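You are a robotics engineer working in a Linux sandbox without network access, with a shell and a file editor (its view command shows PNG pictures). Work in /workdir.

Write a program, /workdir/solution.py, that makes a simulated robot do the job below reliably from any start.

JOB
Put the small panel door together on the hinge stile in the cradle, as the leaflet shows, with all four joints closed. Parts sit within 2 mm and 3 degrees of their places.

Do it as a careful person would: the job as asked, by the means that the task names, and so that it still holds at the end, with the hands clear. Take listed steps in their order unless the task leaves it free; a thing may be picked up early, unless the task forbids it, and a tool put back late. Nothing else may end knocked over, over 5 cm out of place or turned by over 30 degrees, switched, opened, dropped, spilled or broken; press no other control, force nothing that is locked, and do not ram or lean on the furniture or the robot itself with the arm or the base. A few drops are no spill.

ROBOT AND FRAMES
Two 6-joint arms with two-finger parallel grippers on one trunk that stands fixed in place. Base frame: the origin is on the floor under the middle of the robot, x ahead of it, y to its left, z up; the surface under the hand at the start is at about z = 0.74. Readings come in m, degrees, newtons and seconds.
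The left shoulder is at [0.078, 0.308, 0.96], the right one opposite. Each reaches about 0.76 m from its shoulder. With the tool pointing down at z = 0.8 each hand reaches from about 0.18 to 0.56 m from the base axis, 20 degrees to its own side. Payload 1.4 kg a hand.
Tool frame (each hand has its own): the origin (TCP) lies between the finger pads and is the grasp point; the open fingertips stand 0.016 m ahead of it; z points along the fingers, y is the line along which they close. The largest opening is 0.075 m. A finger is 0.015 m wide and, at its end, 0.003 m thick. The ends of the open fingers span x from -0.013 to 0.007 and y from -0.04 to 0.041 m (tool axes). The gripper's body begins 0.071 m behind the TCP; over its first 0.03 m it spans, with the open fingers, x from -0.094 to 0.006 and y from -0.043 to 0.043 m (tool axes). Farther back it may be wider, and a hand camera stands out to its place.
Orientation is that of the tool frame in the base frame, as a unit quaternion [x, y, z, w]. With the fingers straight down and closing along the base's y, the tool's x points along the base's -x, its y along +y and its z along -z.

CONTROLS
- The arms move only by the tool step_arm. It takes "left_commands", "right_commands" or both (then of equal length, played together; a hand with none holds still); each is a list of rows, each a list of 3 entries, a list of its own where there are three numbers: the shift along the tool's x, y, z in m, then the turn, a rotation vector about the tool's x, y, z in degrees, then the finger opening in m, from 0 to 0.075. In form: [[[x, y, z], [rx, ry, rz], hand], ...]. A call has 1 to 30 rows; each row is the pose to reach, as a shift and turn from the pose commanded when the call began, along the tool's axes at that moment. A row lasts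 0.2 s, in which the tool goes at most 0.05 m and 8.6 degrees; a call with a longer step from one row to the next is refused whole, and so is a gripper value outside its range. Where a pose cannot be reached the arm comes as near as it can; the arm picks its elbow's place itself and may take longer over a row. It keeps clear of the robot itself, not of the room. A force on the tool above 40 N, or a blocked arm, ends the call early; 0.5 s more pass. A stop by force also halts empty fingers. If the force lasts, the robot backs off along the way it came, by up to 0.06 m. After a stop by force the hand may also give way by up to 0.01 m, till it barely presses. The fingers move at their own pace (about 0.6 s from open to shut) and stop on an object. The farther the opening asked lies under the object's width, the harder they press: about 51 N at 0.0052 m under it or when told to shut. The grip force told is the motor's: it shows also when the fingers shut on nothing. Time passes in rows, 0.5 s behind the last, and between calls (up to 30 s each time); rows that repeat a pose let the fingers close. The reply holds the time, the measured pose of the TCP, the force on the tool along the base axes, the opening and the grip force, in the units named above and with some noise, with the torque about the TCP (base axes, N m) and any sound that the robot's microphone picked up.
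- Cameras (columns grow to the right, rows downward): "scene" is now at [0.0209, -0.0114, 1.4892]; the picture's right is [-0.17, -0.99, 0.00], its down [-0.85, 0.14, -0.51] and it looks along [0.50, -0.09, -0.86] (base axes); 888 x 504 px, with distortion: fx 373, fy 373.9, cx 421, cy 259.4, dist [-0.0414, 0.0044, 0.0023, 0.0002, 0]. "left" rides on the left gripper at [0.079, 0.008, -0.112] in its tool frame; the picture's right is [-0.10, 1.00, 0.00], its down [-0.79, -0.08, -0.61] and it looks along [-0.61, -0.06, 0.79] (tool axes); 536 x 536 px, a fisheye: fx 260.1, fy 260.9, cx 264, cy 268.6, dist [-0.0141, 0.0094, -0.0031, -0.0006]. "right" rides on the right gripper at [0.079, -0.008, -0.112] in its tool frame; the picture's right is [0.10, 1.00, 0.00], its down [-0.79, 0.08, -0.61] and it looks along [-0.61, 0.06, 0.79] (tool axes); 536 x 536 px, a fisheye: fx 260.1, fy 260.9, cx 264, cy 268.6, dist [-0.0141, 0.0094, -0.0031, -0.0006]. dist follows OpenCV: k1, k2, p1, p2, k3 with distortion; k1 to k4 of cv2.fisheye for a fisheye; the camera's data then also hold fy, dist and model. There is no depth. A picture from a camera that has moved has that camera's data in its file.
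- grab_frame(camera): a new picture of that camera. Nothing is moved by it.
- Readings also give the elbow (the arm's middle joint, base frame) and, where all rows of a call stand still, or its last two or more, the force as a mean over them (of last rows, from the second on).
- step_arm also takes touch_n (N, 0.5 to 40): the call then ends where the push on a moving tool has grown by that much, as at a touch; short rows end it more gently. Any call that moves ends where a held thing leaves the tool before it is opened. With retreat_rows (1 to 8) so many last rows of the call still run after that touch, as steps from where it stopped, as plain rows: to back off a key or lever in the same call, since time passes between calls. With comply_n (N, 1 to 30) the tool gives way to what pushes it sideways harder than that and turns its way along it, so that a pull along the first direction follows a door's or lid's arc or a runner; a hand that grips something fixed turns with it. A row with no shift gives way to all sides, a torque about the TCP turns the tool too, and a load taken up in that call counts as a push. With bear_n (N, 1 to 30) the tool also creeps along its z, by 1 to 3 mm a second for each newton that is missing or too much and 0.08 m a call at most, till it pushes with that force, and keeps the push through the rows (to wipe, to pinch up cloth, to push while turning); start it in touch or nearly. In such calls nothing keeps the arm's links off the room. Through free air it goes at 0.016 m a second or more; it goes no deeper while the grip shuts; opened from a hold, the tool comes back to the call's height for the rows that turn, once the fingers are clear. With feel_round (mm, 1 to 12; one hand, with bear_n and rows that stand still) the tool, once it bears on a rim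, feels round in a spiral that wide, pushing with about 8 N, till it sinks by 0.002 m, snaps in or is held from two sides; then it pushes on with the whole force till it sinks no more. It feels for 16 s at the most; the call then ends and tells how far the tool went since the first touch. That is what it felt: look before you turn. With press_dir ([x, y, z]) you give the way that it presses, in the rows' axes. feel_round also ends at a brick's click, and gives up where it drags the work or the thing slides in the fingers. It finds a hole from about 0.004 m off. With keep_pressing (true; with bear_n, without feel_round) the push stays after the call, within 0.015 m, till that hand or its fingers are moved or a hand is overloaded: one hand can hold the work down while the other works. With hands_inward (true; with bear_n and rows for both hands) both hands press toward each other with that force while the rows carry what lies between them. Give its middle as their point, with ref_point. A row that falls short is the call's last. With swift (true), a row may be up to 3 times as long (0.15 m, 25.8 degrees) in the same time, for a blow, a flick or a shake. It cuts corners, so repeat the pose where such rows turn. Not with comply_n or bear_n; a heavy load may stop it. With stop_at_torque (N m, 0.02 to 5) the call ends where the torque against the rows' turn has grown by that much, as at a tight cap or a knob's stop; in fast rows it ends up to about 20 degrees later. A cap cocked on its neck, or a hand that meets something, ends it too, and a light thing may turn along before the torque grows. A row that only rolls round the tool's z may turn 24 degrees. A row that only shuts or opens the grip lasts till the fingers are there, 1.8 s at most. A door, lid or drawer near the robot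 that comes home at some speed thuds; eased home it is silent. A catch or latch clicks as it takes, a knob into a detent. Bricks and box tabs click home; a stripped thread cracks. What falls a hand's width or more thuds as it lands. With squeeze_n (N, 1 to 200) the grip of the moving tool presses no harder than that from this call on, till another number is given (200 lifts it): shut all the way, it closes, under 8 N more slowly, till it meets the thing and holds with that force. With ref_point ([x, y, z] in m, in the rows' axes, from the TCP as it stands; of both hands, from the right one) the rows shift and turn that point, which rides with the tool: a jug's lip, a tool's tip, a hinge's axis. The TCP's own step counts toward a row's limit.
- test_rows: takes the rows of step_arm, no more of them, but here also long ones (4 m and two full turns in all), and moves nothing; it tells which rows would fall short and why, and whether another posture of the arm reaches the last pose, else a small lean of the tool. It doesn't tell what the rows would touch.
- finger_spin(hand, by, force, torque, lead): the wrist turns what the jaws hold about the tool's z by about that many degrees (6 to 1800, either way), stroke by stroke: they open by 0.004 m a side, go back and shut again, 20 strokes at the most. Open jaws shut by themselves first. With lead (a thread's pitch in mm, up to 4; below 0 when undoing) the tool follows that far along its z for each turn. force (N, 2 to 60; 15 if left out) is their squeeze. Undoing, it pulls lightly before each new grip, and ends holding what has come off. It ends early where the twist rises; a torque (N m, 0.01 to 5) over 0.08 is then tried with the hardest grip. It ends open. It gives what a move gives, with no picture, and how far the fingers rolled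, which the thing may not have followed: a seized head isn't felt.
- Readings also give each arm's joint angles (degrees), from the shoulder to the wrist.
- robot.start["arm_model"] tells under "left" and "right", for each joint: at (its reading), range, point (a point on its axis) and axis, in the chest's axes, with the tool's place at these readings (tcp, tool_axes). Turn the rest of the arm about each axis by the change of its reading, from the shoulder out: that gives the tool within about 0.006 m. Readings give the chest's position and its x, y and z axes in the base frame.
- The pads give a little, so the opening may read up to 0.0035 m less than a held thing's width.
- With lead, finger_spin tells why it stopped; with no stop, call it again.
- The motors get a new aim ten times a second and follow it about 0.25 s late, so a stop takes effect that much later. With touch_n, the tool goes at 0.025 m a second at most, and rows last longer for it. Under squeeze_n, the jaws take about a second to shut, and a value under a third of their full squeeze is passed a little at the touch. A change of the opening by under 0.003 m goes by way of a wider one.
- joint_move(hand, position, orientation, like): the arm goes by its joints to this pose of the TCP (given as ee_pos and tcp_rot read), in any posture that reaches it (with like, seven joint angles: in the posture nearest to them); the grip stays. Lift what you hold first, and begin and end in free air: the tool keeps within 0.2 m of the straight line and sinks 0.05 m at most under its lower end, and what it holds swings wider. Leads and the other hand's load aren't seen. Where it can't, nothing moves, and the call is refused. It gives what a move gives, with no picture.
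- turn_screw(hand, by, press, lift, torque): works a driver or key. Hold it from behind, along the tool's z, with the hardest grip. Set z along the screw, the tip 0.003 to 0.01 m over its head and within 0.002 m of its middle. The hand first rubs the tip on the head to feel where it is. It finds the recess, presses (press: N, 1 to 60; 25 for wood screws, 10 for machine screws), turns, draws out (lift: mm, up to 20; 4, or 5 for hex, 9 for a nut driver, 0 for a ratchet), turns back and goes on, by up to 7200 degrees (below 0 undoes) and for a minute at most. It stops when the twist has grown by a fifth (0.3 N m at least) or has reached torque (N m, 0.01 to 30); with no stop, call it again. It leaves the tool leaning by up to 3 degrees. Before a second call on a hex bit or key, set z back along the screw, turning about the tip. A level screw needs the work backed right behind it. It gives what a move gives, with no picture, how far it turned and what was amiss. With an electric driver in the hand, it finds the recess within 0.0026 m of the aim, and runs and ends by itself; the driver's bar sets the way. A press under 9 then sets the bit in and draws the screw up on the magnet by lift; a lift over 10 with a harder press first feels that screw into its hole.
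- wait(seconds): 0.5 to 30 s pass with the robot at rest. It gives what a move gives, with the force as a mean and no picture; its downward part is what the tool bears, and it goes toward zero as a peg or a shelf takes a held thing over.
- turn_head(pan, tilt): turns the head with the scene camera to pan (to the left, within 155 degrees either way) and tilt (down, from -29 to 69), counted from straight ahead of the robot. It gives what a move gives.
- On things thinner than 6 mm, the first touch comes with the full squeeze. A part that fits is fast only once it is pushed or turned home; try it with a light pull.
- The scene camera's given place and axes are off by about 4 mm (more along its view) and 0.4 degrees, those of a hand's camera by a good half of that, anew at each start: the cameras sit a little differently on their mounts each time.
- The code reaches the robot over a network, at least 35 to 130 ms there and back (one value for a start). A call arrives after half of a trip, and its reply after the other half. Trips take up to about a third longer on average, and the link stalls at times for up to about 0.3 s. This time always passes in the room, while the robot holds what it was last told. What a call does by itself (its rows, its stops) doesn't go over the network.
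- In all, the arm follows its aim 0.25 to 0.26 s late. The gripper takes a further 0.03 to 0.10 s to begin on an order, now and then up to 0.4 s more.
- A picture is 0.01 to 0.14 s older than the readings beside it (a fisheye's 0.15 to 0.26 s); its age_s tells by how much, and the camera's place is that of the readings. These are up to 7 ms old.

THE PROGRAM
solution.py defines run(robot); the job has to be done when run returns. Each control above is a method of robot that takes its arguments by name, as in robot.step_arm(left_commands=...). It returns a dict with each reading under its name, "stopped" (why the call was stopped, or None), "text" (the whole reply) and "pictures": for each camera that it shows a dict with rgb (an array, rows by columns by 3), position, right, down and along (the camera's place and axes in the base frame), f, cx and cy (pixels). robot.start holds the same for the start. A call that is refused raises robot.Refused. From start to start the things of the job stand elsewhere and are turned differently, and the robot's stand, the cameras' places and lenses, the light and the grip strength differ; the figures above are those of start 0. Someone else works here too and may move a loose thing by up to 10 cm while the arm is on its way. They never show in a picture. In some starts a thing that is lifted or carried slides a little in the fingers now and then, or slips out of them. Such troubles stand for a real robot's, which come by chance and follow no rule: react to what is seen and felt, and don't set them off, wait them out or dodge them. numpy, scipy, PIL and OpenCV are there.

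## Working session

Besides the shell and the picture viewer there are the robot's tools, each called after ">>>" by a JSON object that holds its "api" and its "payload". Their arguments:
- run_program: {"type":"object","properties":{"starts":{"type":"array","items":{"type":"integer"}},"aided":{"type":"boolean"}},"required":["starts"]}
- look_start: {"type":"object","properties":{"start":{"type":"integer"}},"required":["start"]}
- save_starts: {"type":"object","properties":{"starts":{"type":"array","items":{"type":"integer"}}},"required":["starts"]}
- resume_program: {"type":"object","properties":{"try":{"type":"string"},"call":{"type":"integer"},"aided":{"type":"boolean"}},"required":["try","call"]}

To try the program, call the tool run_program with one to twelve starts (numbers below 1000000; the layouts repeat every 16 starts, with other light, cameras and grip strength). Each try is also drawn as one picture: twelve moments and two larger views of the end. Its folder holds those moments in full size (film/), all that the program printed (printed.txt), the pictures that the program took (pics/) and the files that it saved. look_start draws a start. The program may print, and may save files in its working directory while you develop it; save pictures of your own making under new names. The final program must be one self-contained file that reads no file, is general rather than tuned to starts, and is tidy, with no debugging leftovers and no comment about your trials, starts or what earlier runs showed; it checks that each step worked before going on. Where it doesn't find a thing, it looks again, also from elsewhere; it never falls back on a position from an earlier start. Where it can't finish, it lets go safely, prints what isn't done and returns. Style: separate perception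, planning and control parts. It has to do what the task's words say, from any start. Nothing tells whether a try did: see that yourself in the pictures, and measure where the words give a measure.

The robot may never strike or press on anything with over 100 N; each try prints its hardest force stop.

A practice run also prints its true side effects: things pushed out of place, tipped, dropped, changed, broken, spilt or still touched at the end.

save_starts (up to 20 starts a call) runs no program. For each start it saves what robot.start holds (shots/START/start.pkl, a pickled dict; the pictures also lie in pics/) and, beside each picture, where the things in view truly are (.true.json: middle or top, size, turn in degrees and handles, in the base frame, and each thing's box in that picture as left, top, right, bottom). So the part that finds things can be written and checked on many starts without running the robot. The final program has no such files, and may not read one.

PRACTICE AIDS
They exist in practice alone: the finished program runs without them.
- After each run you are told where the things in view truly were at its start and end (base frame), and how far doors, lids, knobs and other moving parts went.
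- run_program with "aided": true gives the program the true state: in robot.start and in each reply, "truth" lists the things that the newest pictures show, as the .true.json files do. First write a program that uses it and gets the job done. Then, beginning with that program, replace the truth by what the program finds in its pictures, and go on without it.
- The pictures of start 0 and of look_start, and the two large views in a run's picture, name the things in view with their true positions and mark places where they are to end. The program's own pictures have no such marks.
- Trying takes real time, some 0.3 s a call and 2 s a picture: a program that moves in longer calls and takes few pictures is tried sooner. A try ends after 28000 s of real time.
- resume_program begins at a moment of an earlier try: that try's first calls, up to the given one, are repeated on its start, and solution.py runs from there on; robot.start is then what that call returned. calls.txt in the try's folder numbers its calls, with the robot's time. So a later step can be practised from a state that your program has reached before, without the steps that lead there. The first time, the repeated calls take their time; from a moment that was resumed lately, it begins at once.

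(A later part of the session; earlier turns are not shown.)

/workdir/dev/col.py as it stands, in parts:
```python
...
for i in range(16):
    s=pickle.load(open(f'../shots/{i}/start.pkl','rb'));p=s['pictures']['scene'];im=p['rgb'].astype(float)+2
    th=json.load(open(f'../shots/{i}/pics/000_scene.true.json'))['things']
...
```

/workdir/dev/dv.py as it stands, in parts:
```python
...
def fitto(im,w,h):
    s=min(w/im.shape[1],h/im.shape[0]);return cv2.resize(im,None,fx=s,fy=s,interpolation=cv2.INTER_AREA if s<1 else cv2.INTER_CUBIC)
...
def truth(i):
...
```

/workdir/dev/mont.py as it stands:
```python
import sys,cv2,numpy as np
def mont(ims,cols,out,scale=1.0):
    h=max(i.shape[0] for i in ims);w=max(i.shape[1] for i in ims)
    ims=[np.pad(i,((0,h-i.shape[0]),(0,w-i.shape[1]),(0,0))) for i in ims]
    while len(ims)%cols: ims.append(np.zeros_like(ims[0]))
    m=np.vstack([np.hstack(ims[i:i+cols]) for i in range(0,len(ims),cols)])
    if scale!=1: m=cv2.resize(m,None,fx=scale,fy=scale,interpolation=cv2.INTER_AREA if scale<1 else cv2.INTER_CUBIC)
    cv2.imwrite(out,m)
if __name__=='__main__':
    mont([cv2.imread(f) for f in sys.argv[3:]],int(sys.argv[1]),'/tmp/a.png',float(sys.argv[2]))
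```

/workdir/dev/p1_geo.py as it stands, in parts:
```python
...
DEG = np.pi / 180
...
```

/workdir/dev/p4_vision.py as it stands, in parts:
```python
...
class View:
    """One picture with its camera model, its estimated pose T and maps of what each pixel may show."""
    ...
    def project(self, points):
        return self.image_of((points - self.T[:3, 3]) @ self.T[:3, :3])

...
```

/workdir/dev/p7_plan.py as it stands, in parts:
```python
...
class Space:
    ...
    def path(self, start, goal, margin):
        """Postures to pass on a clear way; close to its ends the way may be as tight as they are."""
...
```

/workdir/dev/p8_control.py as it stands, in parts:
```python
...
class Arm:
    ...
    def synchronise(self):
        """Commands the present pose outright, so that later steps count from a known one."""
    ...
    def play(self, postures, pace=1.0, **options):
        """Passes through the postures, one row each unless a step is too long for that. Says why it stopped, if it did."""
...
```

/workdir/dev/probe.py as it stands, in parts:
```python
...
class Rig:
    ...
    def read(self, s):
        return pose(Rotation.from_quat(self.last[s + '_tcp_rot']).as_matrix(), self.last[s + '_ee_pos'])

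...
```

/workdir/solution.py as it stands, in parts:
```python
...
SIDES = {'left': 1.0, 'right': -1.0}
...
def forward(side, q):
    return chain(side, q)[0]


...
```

```bash
cd /workdir; cat dev/p5_calib.py dev/p7_plan.py dev/p8_control.py dev/dv.py
```

```text
# ======================================================================================================
# Perception: where the hands truly are
# ======================================================================================================

class Calibration:
    """Kalman estimate of how an arm differs from its readings: its base, its joints' zeros and sag, its camera's seat."""

    SIGMA = np.concatenate([np.full(3, 9 * MM), np.full(2, 0.9 * DEG), np.array([1, 1.2, 1.2, 2.5, 2.2, 2.2]) * DEG,
                            np.array([.5, .5, .5, .5, .4, .4]) * DEG, np.full(3, 1.6 * MM), np.full(3, 0.25 * DEG)])
    PLAY = np.array([0.3, 0.15, 0.15, 0.3, 0.35, 0.35]) * DEG

    def __init__(self, side):
        self.side, self.P, self.postures = side, np.diag(self.SIGMA ** 2), []
        self._set(np.zeros(len(self.SIGMA)))

    def _set(self, x):
        self.x = x
        foot = np.array([.06, .3 * SIDES[self.side], .9])
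        self.base = shifted(turned(np.eye(4), [x[3], x[4], 0], foot), x[:3])
        self.mount = nudged(camera_mount(self.side), x[17:23])

    def bend(self, q):
        """True joint angles less those read."""
        pitch, swing = q[..., 1:4].sum(-1), q[..., 4] - np.pi / 2
        reach = np.sin(pitch) * (1 + np.cos(swing)) / 2
        load = np.stack([np.sin(q[..., 1]), np.sin(q[..., 1] + q[..., 2] - FOREARM_SET), reach, np.tanh(6 * reach),
                         np.tanh(4 * np.sin(swing) * np.cos(pitch)), np.tanh(4 * np.sin(pitch) * np.sin(q[..., 5]))], -1)
        return self.x[5:11] + (load * self.x[11:17]) @ np.eye(6)[[1, 2, 3, 3, 4, 5]]

    def tool(self, q):
        return self.base @ forward(self.side, q + self.bend(q))

    def camera(self, q):
        return self.tool(q) @ self.mount

    def joints(self, T):
        """Readings at which the tool truly has the pose, or each of a stack of poses."""
        q = joints(self.side, inv(self.base) @ T)
        return q - self.bend(q - self.bend(q))

    def _sensitivity(self, q):
        x, here, columns = self.x, self.camera(q), []
        for step in np.eye(len(x)) * 1e-5:
            self._set(x + step)
            columns.append(difference(self.camera(q), here) / 1e-5)
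        self._set(x)
        return np.array(columns).T

    def doubt(self, q):
        """Covariance of the camera's predicted pose."""
        H, J = self._sensitivity(q), jacobian(self.side, q, self.camera(q)[:3, 3])
        return H @ self.P @ H.T + (J * self.PLAY ** 2) @ J.T + spread(1.0, 0.12)

    def learn(self, q, T, cov):
        """Takes in a camera pose that was fitted with doubt(q) as its prior, once for each posture."""
        if any(np.abs(q - seen).max() < 8 * DEG for seen in self.postures):
            return
        self.postures.append(q)
        prior = self.doubt(q)
        gain = self.P @ self._sensitivity(q).T @ np.linalg.inv(prior)
        self._set(self.x + gain @ difference(T, self.camera(q)))
        self.P = self.P - gain @ (prior - cov) @ gain.T


# ======================================================================================================
# Planning: clearance and paths
# ======================================================================================================

class Trouble(Exception):
    """A step could not be planned or did not work."""


def place(T, points):
    """Points of a frame for each of a stack of poses."""
    return points @ np.swapaxes(T[:, :3, :3], 1, 2) + T[:, None, :3, 3]


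def part_balls(shape):
    """Balls along the rim of each of a part's flat blocks."""
    centres, radii = [], []
    for lo, hi in shape.blocks:
        r = (hi[1] - lo[1]) / 2
        xs, zs = (np.linspace(lo[k] + r, hi[k] - r, 2 + int((hi[k] - lo[k] - 2 * r) / (18 * MM))) for k in (0, 2))
        rim = [(x, 0, z) for x, z in itertools.product(xs, zs) if x in xs[[0, -1]] or z in zs[[0, -1]]]
        centres += rim
        radii += [r] * len(rim)
    return np.array(centres), np.array(radii)


def gaps(centres, radii, other_centres, other_radii):
    """Least gap between each of a stack of ball sets and one other set."""
    squared = (centres ** 2).sum(-1)[..., None] + (other_centres ** 2).sum(-1) - 2 * centres @ other_centres.T
    return (np.sqrt(np.maximum(squared, 0)) - radii[:, None] - other_radii).min((-1, -2))


class Space:
    """The room that one arm has, with a given finger opening and load, among bodies and the other arm."""

    TRUNK = (Body('post', Shape([box(45, 45, (0, 1600))]), np.eye(4)), Body('deck', Shape([box((-200, 130), 420, (800, 900))]), np.eye(4)))

    def __init__(self, calibration, bodies, width, load=None, other=None):
        self.calibration, self.bodies, self.other = calibration, list(bodies), other
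        self.centres, self.radii = hand_balls(width)
        if load is not None:
            centres, radii = part_balls(load.shape)
            self.centres, self.radii = np.vstack([self.centres, apply(load.T, centres)]), np.concatenate([self.radii, radii])

    def balls(self, q):
        calibration = self.calibration
        links, radii = arm_balls(calibration.side, q + calibration.bend(q))
        centres = np.concatenate([place(calibration.tool(q), self.centres), apply(calibration.base, links)], 1)
        return centres, np.concatenate([self.radii, radii])

    def clearance(self, q):
        """Least gap to anything for each of a stack of postures."""
        if len(q) > 400:
            return np.concatenate([self.clearance(q[i:i + 400]) for i in range(0, len(q), 400)])
        centres, radii = self.balls(q)
        gap = (centres[..., 2] - TABLE_Z - radii).min(1)
        own = len(self.radii)
        gap = np.minimum(gap, (np.linalg.norm(centres[:, :own] - centres[:, own, None], axis=-1) - radii[:own] - radii[own]).min(1))
        for body in self.bodies + list(self.TRUNK):
            count = own if body in self.TRUNK else len(radii)
            local = apply(inv(body.T), centres[:, :count].reshape(-1, 3))
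            gap = np.minimum(gap, (body.shape.distance(local).reshape(len(q), count) - radii[:count]).min(1))
        return gap if self.other is None else np.minimum(gap, gaps(centres, radii, *self.other) - 5 * MM)

    def rate(self, poses):
        """Joint angles, joint slack in degrees and clearance for each of a stack of tool poses."""
        q = self.calibration.joints(poses)
        room, gap = slack(q), np.full(len(q), -1.0)
        if (room > 0).any():
            gap[room > 0] = self.clearance(q[room > 0])
        return q, room, gap

    def path(self, start, goal, margin):
        """Postures to pass on a clear way; close to its ends the way may be as tight as they are."""
        ends = np.array([start, goal])
        tight, spots = self.clearance(ends) - 2 * MM, self.calibration.tool(ends)
        weights = np.array([1, 1, 0.7, 0.5, 0.4, 0.25])

        def clear(a, b):
            q = np.linspace(a, b, 2 + int(np.abs((b - a) * weights).sum() / (2.5 * DEG)))
            tools = self.calibration.tool(q)
            away = np.linalg.norm(tools[:, None, :3] - spots[:, :3], axis=-2) @ [0.05, 0.05, 0.05, 1]
            return (self.clearance(q) >= np.minimum(margin, (tight + 0.25 * away).min(1))).all()

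        if clear(start, goal):
            return [goal]
        random, trees = np.random.default_rng(1), [[(start, None)], [(goal, None)]]
        for attempt in range(1500):
            grown, met = trees[attempt % 2], trees[1 - attempt % 2]
            if attempt % 6 < 4:
                T = self.calibration.tool(grown[random.integers(len(grown))][0])
                aim = self.calibration.joints(nudged(T, random.normal([-.04, 0, .07, 0, 0, 0], [.06, .06, .06, .25, .25, .25])))
            else:
                aim = random.uniform(np.array([-60, -30, 50, -70, 20, -110]) * DEG, np.array([70, 50, 160, 80, 160, 110]) * DEG)
            if slack(aim) < 3:
                continue
            near = min(grown, key=lambda node: np.linalg.norm((node[0] - aim) * weights))
            aim = near[0] + (aim - near[0]) * min(1, 30 * DEG / np.linalg.norm((aim - near[0]) * weights))
            if not clear(near[0], aim):
                continue
            grown.append((aim, near))
            far = min(met, key=lambda node: np.linalg.norm((node[0] - aim) * weights))
            if clear(aim, far[0]):
                way = self._trace(grown[-1])[::-1] + self._trace(far)
                return self._shorten(way[::-1] if attempt % 2 else way, clear)
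        raise Trouble(f'no clear way for the {self.calibration.side} arm')

    @staticmethod
    def _trace(node):
        way = []
        while node is not None:
            way.append(node[0])
            node = node[1]
        return way

    @staticmethod
    def _shorten(way, clear):
        kept, i = [], 0
        while i < len(way) - 1:
            i = next(j for j in range(len(way) - 1, i, -1) if j == i + 1 or clear(way[i], way[j]))
            kept.append(way[i])
        return kept


def viewpoint(space, current, targets, hiders, merit, margin, distance=(0.13, 0.3)):
    """A posture from which the hand's camera sees the target points; merit rates a stack of camera positions."""
    calibration, random = space.calibration, np.random.default_rng(2)
    count, middle = 6000, targets.mean(0)
    sight = random.normal(size=(count, 3))
    sight[:, 2] = -np.abs(sight[:, 2]) + 0.1
    sight /= np.linalg.norm(sight, axis=1, keepdims=True)
    eyes = middle - sight * random.uniform(distance[0], distance[1] + 0.15, (count, 1))
    down = np.cross(sight, np.cross(UP + 0.8 * EX + 0.7 * random.normal(size=(count, 3)), sight))
    down /= np.linalg.norm(down, axis=1, keepdims=True)
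    askew = Rotation.from_rotvec(random.uniform([-0.65, -0.35, 0], [-0.25, 0.35, 0], (count, 3))).as_matrix()
    cameras = np.tile(np.eye(4), (count, 1, 1))
    cameras[:, :3, :3], cameras[:, :3, 3] = np.stack([np.cross(down, sight), down, sight], -1) @ askew, eyes
    q, room, gap = space.rate(cameras @ inv(calibration.mount))
    local = (targets - eyes[:, None]) @ cameras[:, :3, :3]
    local /= np.linalg.norm(local, axis=-1, keepdims=True)
    framed = (local[..., 2] > np.cos(53 * DEG)) & (local[..., 1] < -0.14 + 0.35 * np.maximum(np.abs(local[..., 0]) - 0.35, 0))
    score = (merit(eyes) + 4 * framed.mean(1) + 0.03 * np.minimum(room, 15) - 0.25 * np.abs(q - current).sum(1) / np.pi
             - 8 * np.maximum(np.linalg.norm(eyes - middle, axis=1) - distance[1], 0))
    order = [i for i in np.argsort(-np.nan_to_num(score, nan=-99)) if room[i] > 5 and gap[i] > margin][:40]
    if not order:
        raise Trouble(f'no place to look from for the {calibration.side} arm')

    def hidden(i):
        return np.any([b.shape.hides(apply(inv(b.T), eyes[i]), apply(inv(b.T), targets)) for b in hiders], 0).mean() if hiders else 0

    return q[max(order, key=lambda i: score[i] - 4 * hidden(i))]


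# ======================================================================================================
# Control: moving the arms
# ======================================================================================================

class Arm:
    """Drives one arm by its joint angles and keeps track of what it was told and what it holds."""

    TREMOR = np.array([0.7, 1.1, -1.1, 1.0, 1.0, 1.1]) * DEG

    def __init__(self, robot, side):
        self.robot, self.side, self.calibration = robot, side, Calibration(side)
        self.grip, self.load, self.bias = OPEN, None, np.zeros(6)
        self._note(robot.start)
        self.aim = self.q

    def _note(self, reply):
        T = pose(Rotation.from_quat(reply[self.side + '_tcp_rot']).as_matrix(), reply[self.side + '_ee_pos'])
        q = joints(self.side, T)
        read = np.delete(reply[self.side + '_joint angles'], 2) * DEG
        self.q = q if np.abs(q - read).max() < 0.5 * DEG else read
        self.width, self.force = reply[self.side + '_grip_width'], np.array(reply[self.side + '_ft_force'])

    @property
    def tool(self):
        return self.calibration.tool(self.q)

    def synchronise(self):
        """Commands the present pose outright, so that later steps count from a known one."""
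        self.aim = np.clip(self.q, Q_LOW + DEG, Q_HIGH - DEG)
        T = forward(self.side, self.aim)
        try:
            self._note(self.robot.joint_move(hand=self.side, position=T[:3, 3].tolist(),
                                             orientation=Rotation.from_matrix(T[:3, :3]).as_quat().tolist()))
        except self.robot.Refused:
            pass

    def play(self, postures, pace=1.0, **options):
        """Passes through the postures, one row each unless a step is too long for that. Says why it stopped, if it did."""
        rows, last = [], self.aim
        for q in postures:
            q = np.clip(q, Q_LOW + 0.3 * DEG, Q_HIGH - 0.3 * DEG)
            q[2] = max(q[2], FOREARM_SET + 4 * DEG)
            for count in itertools.count(1):
                steps = np.linspace(last, q, count + 1)
                tools = forward(self.side, steps)
                moves = np.array([apart(a, b) for a, b in zip(tools, tools[1:])])
                if (moves.max(0) <= pace * np.array([0.04, 8 * DEG])).all() and np.abs(q - last).max() / count < 12 * DEG:
                    break
            rows += list(steps[1:])
            last = q
        for first in range(0, len(rows), 30):
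            back, batch = inv(forward(self.side, self.aim)), rows[first:first + 30]
            commands = [[D[:3, 3].tolist(), (rotvec(D) / DEG).tolist(), self.grip] for D in back @ forward(self.side, batch)]
            reply = self.robot.step_arm(**{self.side + '_commands': commands}, **options)
            self._note(reply)
            self.aim = batch[-1]
            if reply['stopped']:
                self.aim = self.q
                return reply['stopped']
        return None

    def tremble(self, q, rows=10):
        """Postures that swing ever less about q, which frees the joints of their friction."""
        return [q + self.TREMOR * (-1) ** i * (1 - 0.8 * i / rows) for i in range(rows)] + [q]

    def settle(self, goal, tolerance=0.6 * MM, tries=3):
        """Comes to rest in free air at the readings goal, making up for sag."""
        for _ in range(tries):
            stopped = self.play([goal + self.bias] + self.tremble(goal + self.bias))
            shift, turn = apart(forward(self.side, goal), forward(self.side, self.q))
            if stopped or shift + 0.08 * turn < tolerance:
                return stopped
            self.bias = np.clip(self.bias + 0.6 * (goal - self.q), -3 * DEG, 3 * DEG)
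        return None

    def line(self, T, step=6 * MM):
        """Readings along the straight way from the present true pose to T."""
        start = self.tool
        shift, turn = apart(T, start)
        count = max(1, int(np.ceil(max(shift / step, turn / (step / 0.15)))))
        q = self.calibration.joints(np.array([blend(start, T, (i + 1) / count) for i in range(count)]))
        if not (slack(q) > -4).all():
            raise Trouble(f'the {self.side} arm cannot reach')
        return list(q)

    def glide(self, T, step=10 * MM, **options):
        """Goes straight to the true pose T."""
        way = [q + self.bias for q in self.line(T, step)]
        return self.play(way + way[-1:], **options)

    def effort(self, force, point, torque=(0, 0, 0)):
        """The lead of the command over the joints at which the tool exerts a force at a point, and a torque."""
        return jacobian(self.side, self.q, point).T @ np.concatenate([force, torque]) / STIFFNESS

        self.grip = float(np.clip(opening, 0, OPEN))
        return self.play([self.aim] * 3)


import glob,os,pickle,sys,json,time
_d=os.path.dirname(os.path.abspath(__file__))
for _f in sorted(glob.glob(_d+'/p[0-9]_*.py')): exec(compile(open(_f).read(),_f,'exec'))
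from mont import mont
np.set_printoptions(precision=2,suppress=True,linewidth=170)
def show(view,bodies,S=2,crop=None,others=(),pad=25):
    im=view.lens['rgb'][...,::-1].copy()
    im[view.free<.5]=(im[view.free<.5]*.6+[60,0,40]).astype(np.uint8)
    im=cv2.resize(im,None,fx=S,fy=S,interpolation=cv2.INTER_CUBIC);allp=[]
    for b in bodies:
        e=Edges(view,b,[*bodies,*others],spacing=3)
        if not len(e): continue
        e.measure(3);_,gap,w=e.residuals(.8);allp.append(e.pixels)
        for u,ww in zip(e.pixels,w):
            cv2.circle(im,tuple(np.round(((u+.5)*S-.5)*16).astype(int)),16,(255,255,0) if ww>.15 else (255,0,255),-1,cv2.LINE_AA,4)
    if crop is True and allp:
        a=np.vstack(allp);lo=np.maximum(a.min(0)-pad,0).astype(int);hi=(a.max(0)+pad).astype(int);crop=(*lo,*hi)
    if crop and crop is not True: im=im[int(crop[1]*S):int(crop[3]*S),int(crop[0]*S):int(crop[2]*S)]
    return im
def fitto(im,w,h):
    s=min(w/im.shape[1],h/im.shape[0]);return cv2.resize(im,None,fx=s,fy=s,interpolation=cv2.INTER_AREA if s<1 else cv2.INTER_CUBIC)
def frames(run,cam=None):
    L=pickle.load(open(glob.glob(f'{_d}/../runs/{run}*/log.pkl')[0],'rb'));last=None;out=[]
    for n,kw,r in L:
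        if 'left_ee_pos' in r: last=r
        for c,p in r.get('pictures',{}).items():
            if cam in (None,c): out.append((c,p,last,kw))
    return out
def mkview(c,p,last):
    v=View(p);v.side=None if c=='scene' else c
    if v.side:
        v.q=joints(c,v.read@inv(camera_mount(c)))
        v.cover([v.image_of(apply(inv(camera_mount(c)),wire(h))) for h in hand_outline(last[c+'_grip_width'])],3)
    return v
def armcov(v,deg=2.):
    J=jacobian(v.side,v.q,v.T[:3,3]);return J@np.diag((np.array([.5,.5,.5,1,1,1])*deg*DEG)**2)@J.T+spread(2,.3)
def localize(v,bodies,cov,others=()):
    T0=v.T.copy();best=None
    for T in search(v,cov,[v],bodies,others):
        v.T=T;f=Fit([v],bodies,others).loosen(v,cov,T0).solve();s=f.support()
        if best is None or s[0]*s[1]>best[0]: best=(s[0]*s[1],v.T,s,f)
    v.T=best[1];return best[2]
def dims(fits,shape,fixed,names=None):
    """joint solve of plane offsets of a shape"""
    planes=sorted({(k,round(p[k]*1000,2)) for p,q,n1,n2,c in shape.lines for k in range(3) if p[k]==q[k]})
    P=len(planes);H=np.eye(P)*1e4;g=np.zeros(P)
    for f in fits:
        n=6*len(f.nodes);A=np.zeros((n+P,n+P));b=np.zeros(n+P);A[:n,:n]=np.linalg.inv(f.cov)-f.seen
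        for e in f.edges:
            pts,gap,w=e.residuals(1.2);sl=e.gradient(pts);J=np.zeros((len(pts),n+P))
            for node,sg in ((e.body,1),(e.view,-1)):
                if node in f.nodes: J[:,f._columns(node)]=sg*np.hstack([sl,np.cross(pts-node.T[:3,3],sl)])
            if e.body.shape is shape:
                loc=sl@e.body.T[:3,:3]
                for j,(k,c) in enumerate(planes):
                    m=(np.abs(e.local[:,k]*1000-c)<1e-3)&(shape.along[e.index,k]==0);J[m,n+j]=loc[m,k]
            A+=(J.T*w)@J/.36;b+=(J.T*w)@gap/.36
        K=A[n:,:n]@np.linalg.inv(A[:n,:n]);H+=A[n:,n:]-K@A[:n,n:];g+=b[n:]-K@b[:n]
    for j,p in enumerate(planes):
        if p in fixed: H[j,j]+=1e12
    C=np.linalg.inv(H);d=C@g
    print('  '.join(f"{'xyz'[k]}{c:g}:{c+x*1e3:.2f}({s*1e3:.2f})" for (k,c),x,s in zip(planes,d,np.sqrt(np.diag(C)))))
def Y(yaw,p): return pose(rot(UP*yaw*DEG),p)
def truth(i):
    T={}
    for c in ['scene','left','right']:
        for t in json.load(open(f'{_d}/../shots/{i}/pics/000_{c}.true.json'))['things']: T[(t['name'],tuple(t['centre']))]=t
    B={};rails=[]
    for t in T.values():
        n,c=t['name'],np.array(t['centre'])
        if n=='hinge stile': B['cradle']=Body('cradle',CRADLE,Y(t['yaw'],[*c[:2],.797]))
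        elif n=='door rail': rails.append(t)
        else:
            k,sh={'plywood panel':('panel',PANEL),'plain stile':('stile',STILE),'rail rest':('rail rest',RAIL_REST),'panel rest':('panel rest',PANEL_REST)}[n];B[k]=Body(k,sh,Y(t['yaw'],c))
    if 'cradle' not in B: B['cradle']=Body('cradle',CRADLE,Y(-90,{3:[.55,-.01,.797],9:[.55,.04,.797]}[i]))
    return B,rails
```

View /workdir/start0/pics/000_scene.png

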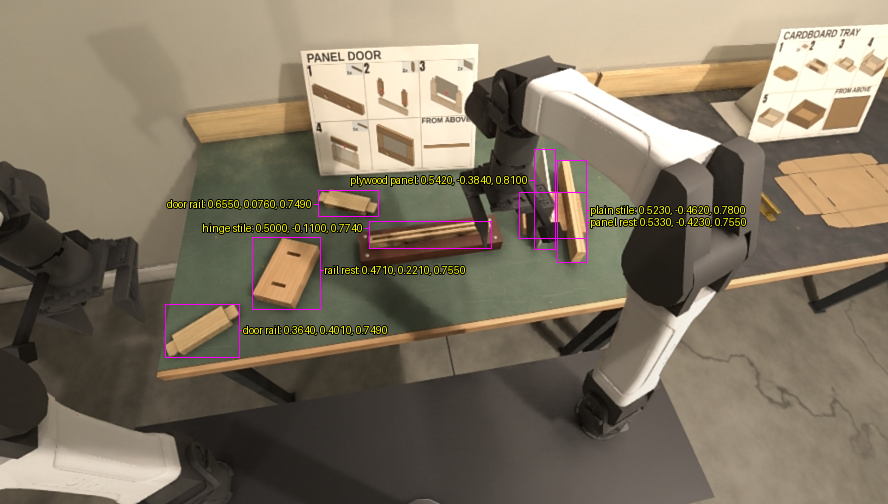

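```bash
cd /workdir; cat dev/mont.py; cat solution.py | tail -60; cat shots/0/pics/000_scene.true.json | head -c 2500; ls shots/0/pics; cat runs/005_start5/printed.txt | head -40
```

```text
import sys,cv2,numpy as np
def mont(ims,cols,out,scale=1.0):
    h=max(i.shape[0] for i in ims);w=max(i.shape[1] for i in ims)
    ims=[np.pad(i,((0,h-i.shape[0]),(0,w-i.shape[1]),(0,0))) for i in ims]
    while len(ims)%cols: ims.append(np.zeros_like(ims[0]))
    m=np.vstack([np.hstack(ims[i:i+cols]) for i in range(0,len(ims),cols)])
    if scale!=1: m=cv2.resize(m,None,fx=scale,fy=scale,interpolation=cv2.INTER_AREA if scale<1 else cv2.INTER_CUBIC)
    cv2.imwrite(out,m)
if __name__=='__main__':
    mont([cv2.imread(f) for f in sys.argv[3:]],int(sys.argv[1]),'/tmp/a.png',float(sys.argv[2]))
def wire(corners, count=5):
    """Points along all chords of a convex piece, so that its outline stays right in a fisheye."""
    return np.vstack([np.linspace(a, b, count) for a, b in itertools.combinations(corners, 2)])


def hand_balls(width):
    """Centres and radii of balls that fill out a hand, in the tool frame; the camera's are for either side."""
    balls = []
    for s in (1, -1):
        for z, back, thick in ((14.5, 8, 3), (4, 17, 5), (-8, 28, 7), (-25, 42, 11), (-42, 55, 16), (-60, 70, 24)):
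            r = thick / 2
            balls += [(x, s * (width / 2 / MM + r), z, r) for x in np.linspace(r - back, 7 - r, 2 if z > 0 else 3)]
    balls += [(x, y, -77, 15) for x in (-80, -56, -32, -8) for y in (-31, 0, 31)]
    balls += [(-44, 0, z, 33) for z in (-112, -140, -166)]
    balls += [(x, 0, -122, 13) for x in (0, 25, 50)] + [(84, y, -120, 24) for y in (-6, 6)]
    balls = np.array(balls) * MM
    return balls[:, :3], balls[:, 3]


def arm_balls(side, q):
    """Centres and radii of balls along the links, for a stack of joint angles."""
    s = SIDES[side]
    out = np.stack([np.cos(q[:, 0]), -s * np.sin(q[:, 0]), 0 * q[:, 0]], -1)

    def toward(angle):
        return out * np.sin(angle)[:, None] + UP * np.cos(angle)[:, None]

    shoulder = [.06, .3 * s, .96] + .02 * out
    elbow = shoulder + UPPER_ARM * toward(q[:, 1])
    wrist = elbow + FOREARM * toward(q[:, 1] + q[:, 2] - FOREARM_SET)
    pitch = q[:, 1:4].sum(1)
    swivel = wrist + .074 * toward(pitch) + .05 * toward(pitch - np.pi / 2)
    centres = [(shoulder + elbow) / 2, elbow] + [elbow + k * (wrist - elbow) for k in (.25, .5, .75, 1)] + [(wrist + swivel) / 2, swivel]
    return np.stack(centres, 1), np.array([.05, .06, .05, .045, .04, .042, .042, .04])


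import pickle
np.set_printoptions(precision=2,suppress=True,linewidth=170)
def run(robot):
    rng=np.random.default_rng(0);L=[]
    for side,q0 in (('right',[10,25,95,30,60,-50]),('left',[20,15,115,10,105,20])):
        q0=np.array(q0)*DEG;T=forward(side,q0);st={'aim':T}
        r=robot.joint_move(hand=side,position=T[:3,3].tolist(),orientation=Rotation.from_matrix(T[:3,:3]).as_quat().tolist())
        def rd(r): return joints(side,pose(Rotation.from_quat(r[side+'_tcp_rot']).as_matrix(),r[side+'_ee_pos']))
        print(side,r['time'],r['stopped'],(rd(r)-q0)/DEG)
        def go(qs):
            rows=[]
            for q in qs:
                D=inv(st['aim'])@forward(side,q);rows.append([D[:3,3].tolist(),(rotvec(D)/DEG).tolist(),0.03])
            st['aim']=forward(side,qs[-1]);r=robot.step_arm(**{side+'_commands':rows});L.append((side,qs,rd(r),r[side+'_ft_force'],r['time']));return rd(r)
        for a in list(np.arange(0,2.1,.2))+list(np.arange(1.8,-2.1,-.2))+list(np.arange(-1.8,.1,.2)):
            q=q0+a*DEG*np.array([.6,1,-1,1,1,1]);go([q])
        for amp,n in (([.5,.7,.7,.7,.7,.9],8),([.8,1.1,1.1,1.1,1.1,1.4],12),([.8,1.1,1.1,1.1,1.1,1.4],-8),([0]*6,1)):
            E=[]
            for k in range(8):
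                q=q0+rng.normal(size=6)*DEG*.7;A=np.array(amp)*DEG*[1,1,-1,1,1,1]
                qs=[q+A*(-1)**i*(1-i/abs(n)) for i in range(abs(n)) for _ in range(1 if n>0 else 2)]+[q]
                E.append((go(qs)-q)/DEG)
            print(amp,n,'mean',np.mean(E,0),'sd',np.std(E,0))
    pickle.dump(L,open('log.pkl','wb'))
{"time_s": 0.0, "things": [{"name": "door rail", "centre": [0.655, 0.076, 0.749], "size": [0.045, 0.019, 0.154], "yaw": 155.0, "tilt": 90, "foot_top_z": [0.74, 0.759], "box": [318, 190, 378, 216]}, {"name": "door rail", "centre": [0.364, 0.401, 0.749], "size": [0.045, 0.019, 0.154], "yaw": 28.0, "tilt": 90, "foot_top_z": [0.74, 0.759], "box": [165, 304, 239, 357]}, {"name": "plywood panel", "centre": [0.542, -0.384, 0.81], "size": [0.204, 0.006, 0.124], "yaw": -14.0, "tilt": 0, "foot_top_z": [0.748, 0.872], "box": [534, 149, 555, 249]}, {"name": "plain stile", "centre": [0.523, -0.462, 0.78], "size": [0.28, 0.019, 0.045], "yaw": -14.0, "tilt": 180, "foot_top_z": [0.758, 0.803], "box": [557, 160, 586, 262]}, {"name": "hinge stile", "centre": [0.5, -0.11, 0.774], "size": [0.28, 0.019, 0.045], "yaw": -90.0, "tilt": 0, "foot_top_z": [0.752, 0.797], "box": [369, 221, 491, 248]}, {"name": "rail rest", "centre": [0.471, 0.221, 0.755], "size": [0.09, 0.15, 0.03], "yaw": -114.0, "tilt": 0, "foot_top_z": [0.74, 0.77], "box": [252, 237, 320, 309]}, {"name": "panel rest", "centre": [0.533, -0.423, 0.755], "size": [0.12, 0.15, 0.03], "yaw": -14.0, "tilt": 0, "foot_top_z": [0.74, 0.77], "box": [519, 192, 586, 238]}]}000_left.json
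000_left.png
000_left.true.json
000_right.json
000_right.png
000_right.true.json
000_scene.json
000_scene.png
000_scene.true.json
right 1.3 None [ 0.05 -0.52 -0.24  0.03  0.28  0.02]
[0.5, 0.7, 0.7, 0.7, 0.7, 0.9] 8 mean [-0.01  0.06  0.02  0.03  0.05  0.02] sd [0.03 0.29 0.22 0.21 0.1  0.13]
[0.8, 1.1, 1.1, 1.1, 1.1, 1.4] 12 mean [-0.02  0.1   0.    0.1   0.   -0.08] sd [0.03 0.11 0.09 0.1  0.08 0.11]
[0.8, 1.1, 1.1, 1.1, 1.1, 1.4] -8 mean [0.06 0.02 0.08 0.08 0.11 0.1 ] sd [0.03 0.08 0.12 0.16 0.08 0.12]
[0, 0, 0, 0, 0, 0] 1 mean [ 0.04  0.45 -0.07  0.09  0.09  0.07] sd [0.17 0.52 0.4  0.12 0.31 0.14]
left 119.9 None [ 0.33 -0.44 -0.57  0.37 -0.15  0.35]
[0.5, 0.7, 0.7, 0.7, 0.7, 0.9] 8 mean [ 0.05  0.09  0.11 -0.02  0.01 -0.02] sd [0.1  0.23 0.14 0.15 0.08 0.1 ]
[0.8, 1.1, 1.1, 1.1, 1.1, 1.4] 12 mean [0.05 0.11 0.11 0.01 0.05 0.03] sd [0.05 0.12 0.08 0.18 0.08 0.1 ]
[0.8, 1.1, 1.1, 1.1, 1.1, 1.4] -8 mean [ 0.04  0.05  0.09 -0.09  0.03 -0.03] sd [0.08 0.1  0.2  0.29 0.18 0.12]
[0, 0, 0, 0, 0, 0] 1 mean [-0.16 -0.2   0.15  0.14 -0.02  0.1 ] sd [0.2  0.48 0.4  0.4  0.35 0.24]
```

```bash
cd /workdir/dev; cat > t.py <<'E'
from dv import *
ims=[]
for i in range(16):
    s=pickle.load(open(f'../shots/{i}/start.pkl','rb'))
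    p=s['pictures']['scene'];v=View(p)
    c=v.project(np.array([[.85,.62,.74],[.25,.62,.74],[.25,-.62,.74],[.85,-.62,.74],[.8,0,1.0]]))
    im=p['rgb'][...,::-1]
    lo=np.clip(c.min(0),0,None).astype(int);hi=c.max(0).astype(int)
    im=fitto(im[lo[1]:hi[1],lo[0]:hi[0]].copy(),490,290);cv2.putText(im,str(i),(5,20),0,.7,(0,255,255),2);ims.append(im)
    B,r=truth(i)
    print(i,'cr',B['cradle'].T[:2,3],[(t['centre'],t['yaw'],t['tilt']) for t in r],{k:(B[k].T[:2,3].round(2).tolist(),round(np.arctan2(B[k].T[1,0],B[k].T[0,0])/DEG)) for k in ('rail rest','panel rest') if k in B})
mont(ims,4,'/tmp/a.png')
print(s.keys(), p.keys())
E
python t.py
```

```text
0 cr [ 0.5  -0.11] [([0.655, 0.076, 0.749], 155.0, 90), ([0.364, 0.401, 0.749], 28.0, 90)] {'rail rest': ([0.47, 0.22], -114), 'panel rest': ([0.53, -0.42], -14)}
1 cr [0.55 0.04] [([0.545, 0.22, 0.782], -16.0, 64), ([0.438, 0.007, 0.749], -20.0, 90)] {'rail rest': ([0.54, 0.33], -90), 'panel rest': ([0.54, -0.24], -6)}
2 cr [ 0.5  -0.06] [([0.385, -0.033, 0.749], -155.0, 90), ([0.383, 0.143, 0.749], 64.0, 90)] {'rail rest': ([0.49, 0.23], -90), 'panel rest': ([0.5, -0.35], -5)}
3 cr [ 0.55 -0.01] [([0.444, 0.265, 0.749], 42.0, 90), ([0.618, 0.142, 0.817], 143.0, 0)] {'rail rest': ([0.58, 0.27], -91), 'panel rest': ([0.49, -0.33], 7)}
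4 cr [ 0.55 -0.06] [([0.68, -0.057, 0.749], -164.0, 90), ([0.556, 0.144, 0.749], -101.0, 90)] {'rail rest': ([0.54, 0.23], -90), 'panel rest': ([0.51, -0.36], -14)}
5 cr [0.5  0.09] [([0.48, 0.299, 0.749], 85.0, 90), ([0.34, 0.187, 0.749], 172.0, 90)] {'rail rest': ([0.49, 0.38], -90), 'panel rest': ([0.58, -0.22], -10)}
6 cr [0.55 0.04] [([0.528, 0.238, 0.749], -75.0, 90), ([0.507, 0.254, 0.77], 9.0, 70)] {'rail rest': ([0.55, 0.38], -81), 'panel rest': ([0.5, -0.26], 5)}
7 cr [ 0.5  -0.06] [([0.382, 0.115, 0.749], 53.0, 90), ([0.661, 0.22, 0.749], 169.0, 90)] {'rail rest': ([0.49, 0.23], -90), 'panel rest': ([0.44, -0.33], -24)}
8 cr [ 0.63 -0.01] [([0.581, 0.143, 0.749], -140.0, 90), ([0.57, 0.166, 0.768], -43.0, 90)] {'panel rest': ([0.43, -0.21], -74)}
9 cr [0.55 0.04] [([0.732, 0.352, 0.749], -160.0, 90), ([0.445, 0.149, 0.749], 15.0, 90)] {'rail rest': ([0.47, 0.31], -78), 'panel rest': ([0.47, -0.23], 5)}
10 cr [ 0.5  -0.01] [([0.604, 0.14, 0.762], 67.0, 90), ([0.373, -0.05, 0.749], -128.0, 90)] {'rail rest': ([0.53, 0.3], -87), 'panel rest': ([0.51, -0.32], -22)}
11 cr [ 0.55 -0.06] [([0.489, 0.401, 0.749], -175.0, 90), ([0.534, 0.157, 0.749], -78.0, 90)] {'rail rest': ([0.5, 0.27], -93), 'panel rest': ([0.46, -0.3], -15)}
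12 cr [ 0.6  -0.06] [([0.46, 0.025, 0.749], 152.0, 90), ([0.67, -0.09, 0.774], 99.0, 67)] {'rail rest': ([0.59, 0.23], -90), 'panel rest': ([0.53, -0.4], 28)}
13 cr [0.5  0.04] [([0.397, 0.146, 0.749], 18.0, 90), ([0.382, 0.387, 0.749], -103.0, 90)] {'rail rest': ([0.54, 0.33], -99), 'panel rest': ([0.46, -0.24], 7)}
14 cr [0.5  0.09] [([0.4, 0.299, 0.762], 29.0, 90), ([0.384, 0.207, 0.749], 8.0, 90)] {'rail rest': ([0.49, 0.38], -90), 'panel rest': ([0.44, -0.23], 12)}
15 cr [0.5  0.09] [([0.388, 0.198, 0.749], 44.0, 90), ([0.633, 0.485, 0.749], 3.0, 90)] {'rail rest': ([0.49, 0.38], -90), 'panel rest': ([0.48, -0.24], 23)}
dict_keys(['stopped', 'text', 'time', 'left_ee_pos', 'left_tcp_rot', 'left_ft_force', 'left_moment', 'left_grip_width', 'left_grip_force', 'left_joint angles', 'left_elbow', 'right_ee_pos', 'right_tcp_rot', 'right_ft_force', 'right_moment', 'right_grip_width', 'right_grip_force', 'right_joint angles', 'right_elbow', 'chest position', 'chest axes', 'head pan, tilt', 'pictures', 'arm_model']) dict_keys(['position', 'right', 'down', 'along', 'f', 'cx', 'cy', 'fy', 'dist', 'model', 'age_s', 'rgb'])
```

View /tmp/a.png

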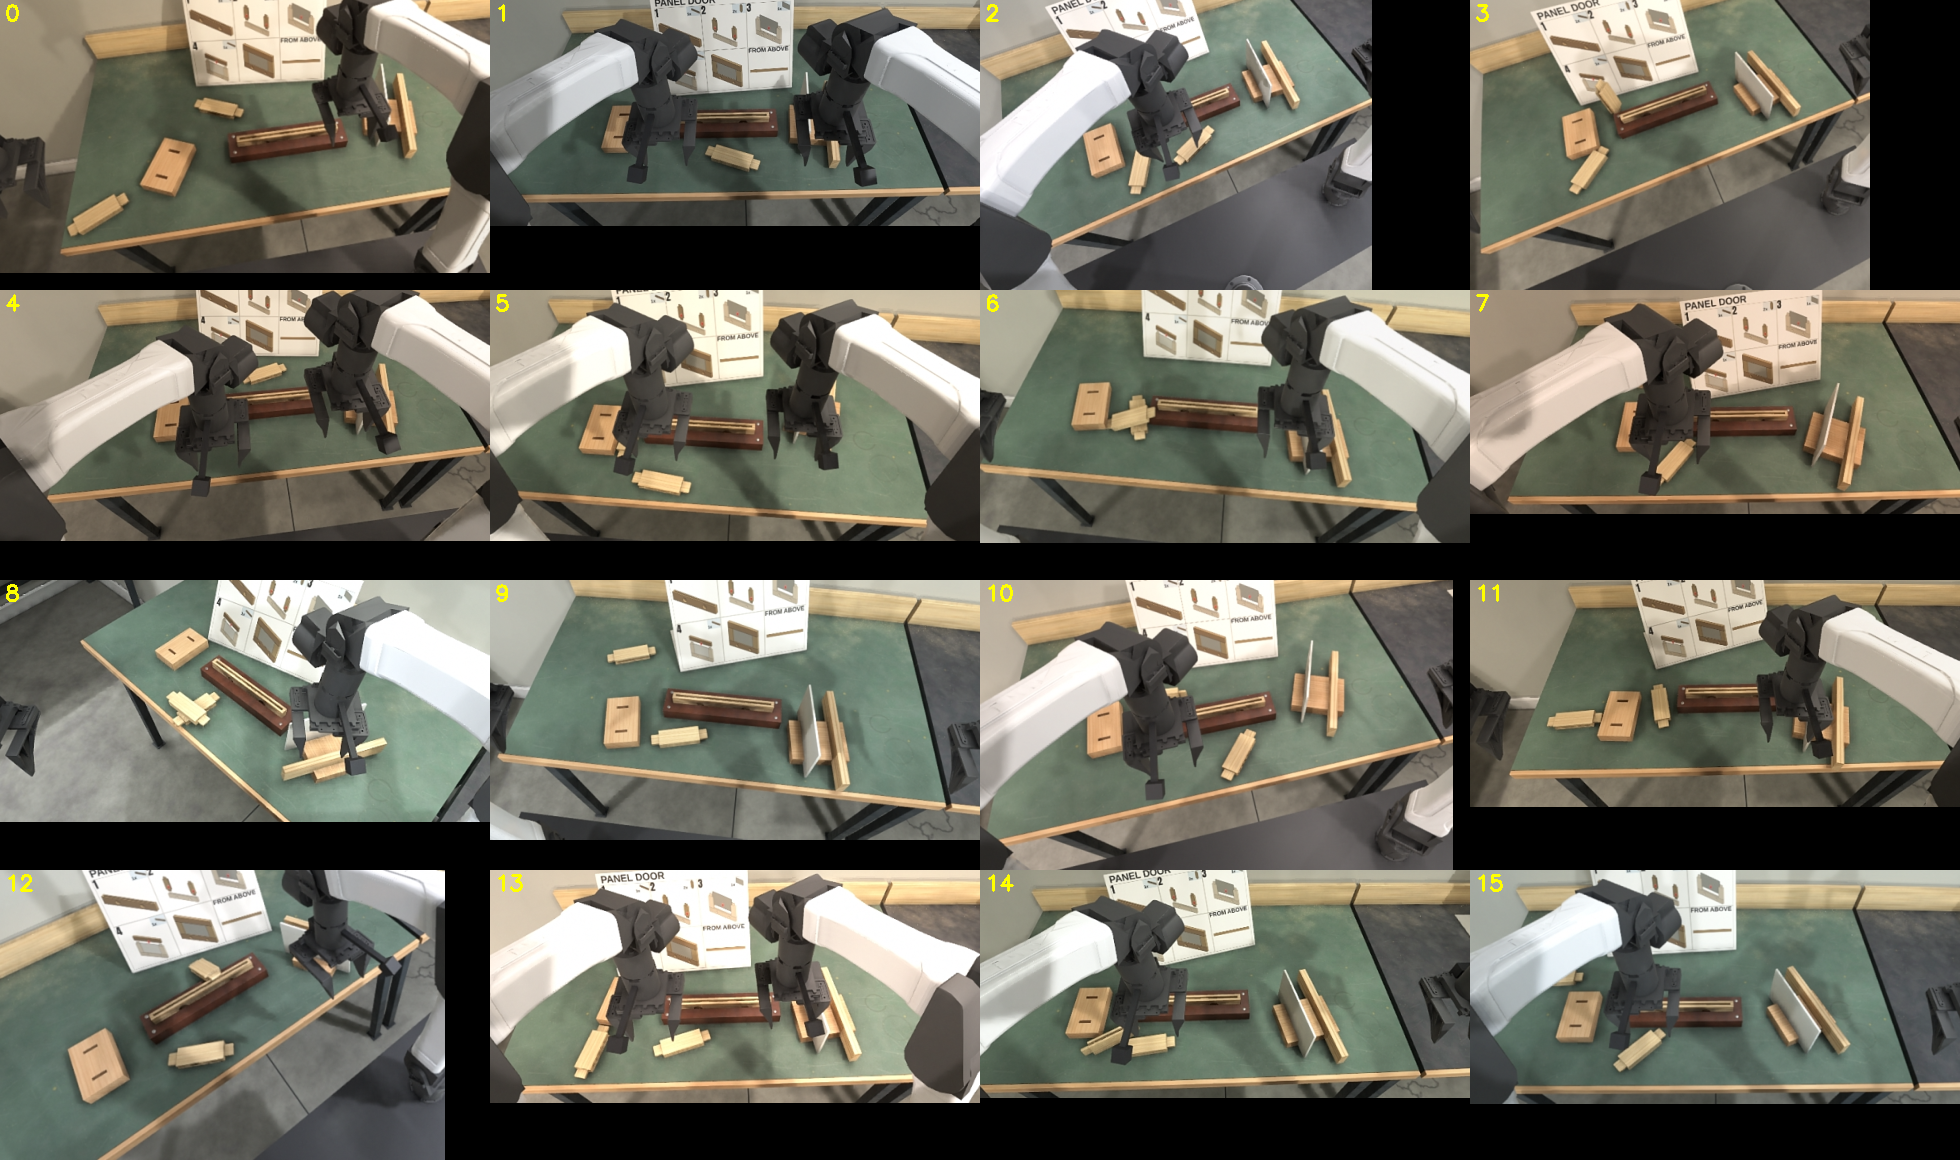

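```bash
cd /workdir/dev; cat > build.sh <<'E'
#!/bin/bash
# build.sh            -> final solution
# build.sh x.py ...   -> dev solution: parts + extra files + logging wrapper
cd /workdir/dev
if [ $# -eq 0 ]; then cat p[0-9]*_*.py | python -c "import sys;print(sys.stdin.read().rstrip())" > ../solution.py
else cat p[0-9]*_*.py "$@" d_log.py > ../solution.py; fi
python -m py_compile ../solution.py && wc -l ../solution.py
E
chmod +x build.sh
cat > d_log.py <<'E'

import pickle as _pickle, traceback as _tb, time as _time
np.set_printoptions(precision=2,suppress=True,linewidth=170)
class _Logged:
    def __init__(s,r):
        s._r=r;s.start=r.start;s.Refused=r.Refused;s.log=[('start',{},r.start)]
    def __getattr__(s,n):
        f=getattr(s._r,n)
        def g(**k):
            try: r=f(**k)
            except s.Refused as e:
                s.log.append((n,k,{'refused':str(e)}));print('REFUSED',n,str(e)[:200]);raise
            s.log.append((n,k,r))
            if r.get('stopped'): print(f'  [{len(s.log)-1}] STOP',str(r['stopped'])[:150])
            return r
        return g
_run=run
def run(robot):
    r=_Logged(robot);t=_time.process_time()
    try: _run(r)
    except Exception: print(_tb.format_exc()[-1500:])
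    finally:
        _pickle.dump(r.log,open('log.pkl','wb'));print('calls',len(r.log)-1,'cpu',round(_time.process_time()-t))
E
cat > e4.py <<'E'
def run(robot):
    import os
    arms={s:Arm(robot,s) for s in SIDES}
    for a in arms.values():
        a.synchronise();a.play([np.array([-55,-12,115,72,90,0])*DEG])
    robot.turn_head(pan=0,tilt=56)
    robot.grab_frame(camera='scene')
    print(os.getcwd(),os.path.exists('/workdir/runs/005_start5/log.pkl'))
E
python - <<'E'
from dv import *
print(forward('left',np.array([-55,-12,115,72,90,0])*DEG))
E
./build.sh e4.py
```

```text
[[-0.57 -0.82  0.05  0.17]
 [-0.82  0.57  0.07  0.46]
 [-0.09 -0.   -1.    0.98]
 [ 0.    0.    0.    1.  ]]
996 ../solution.py
```

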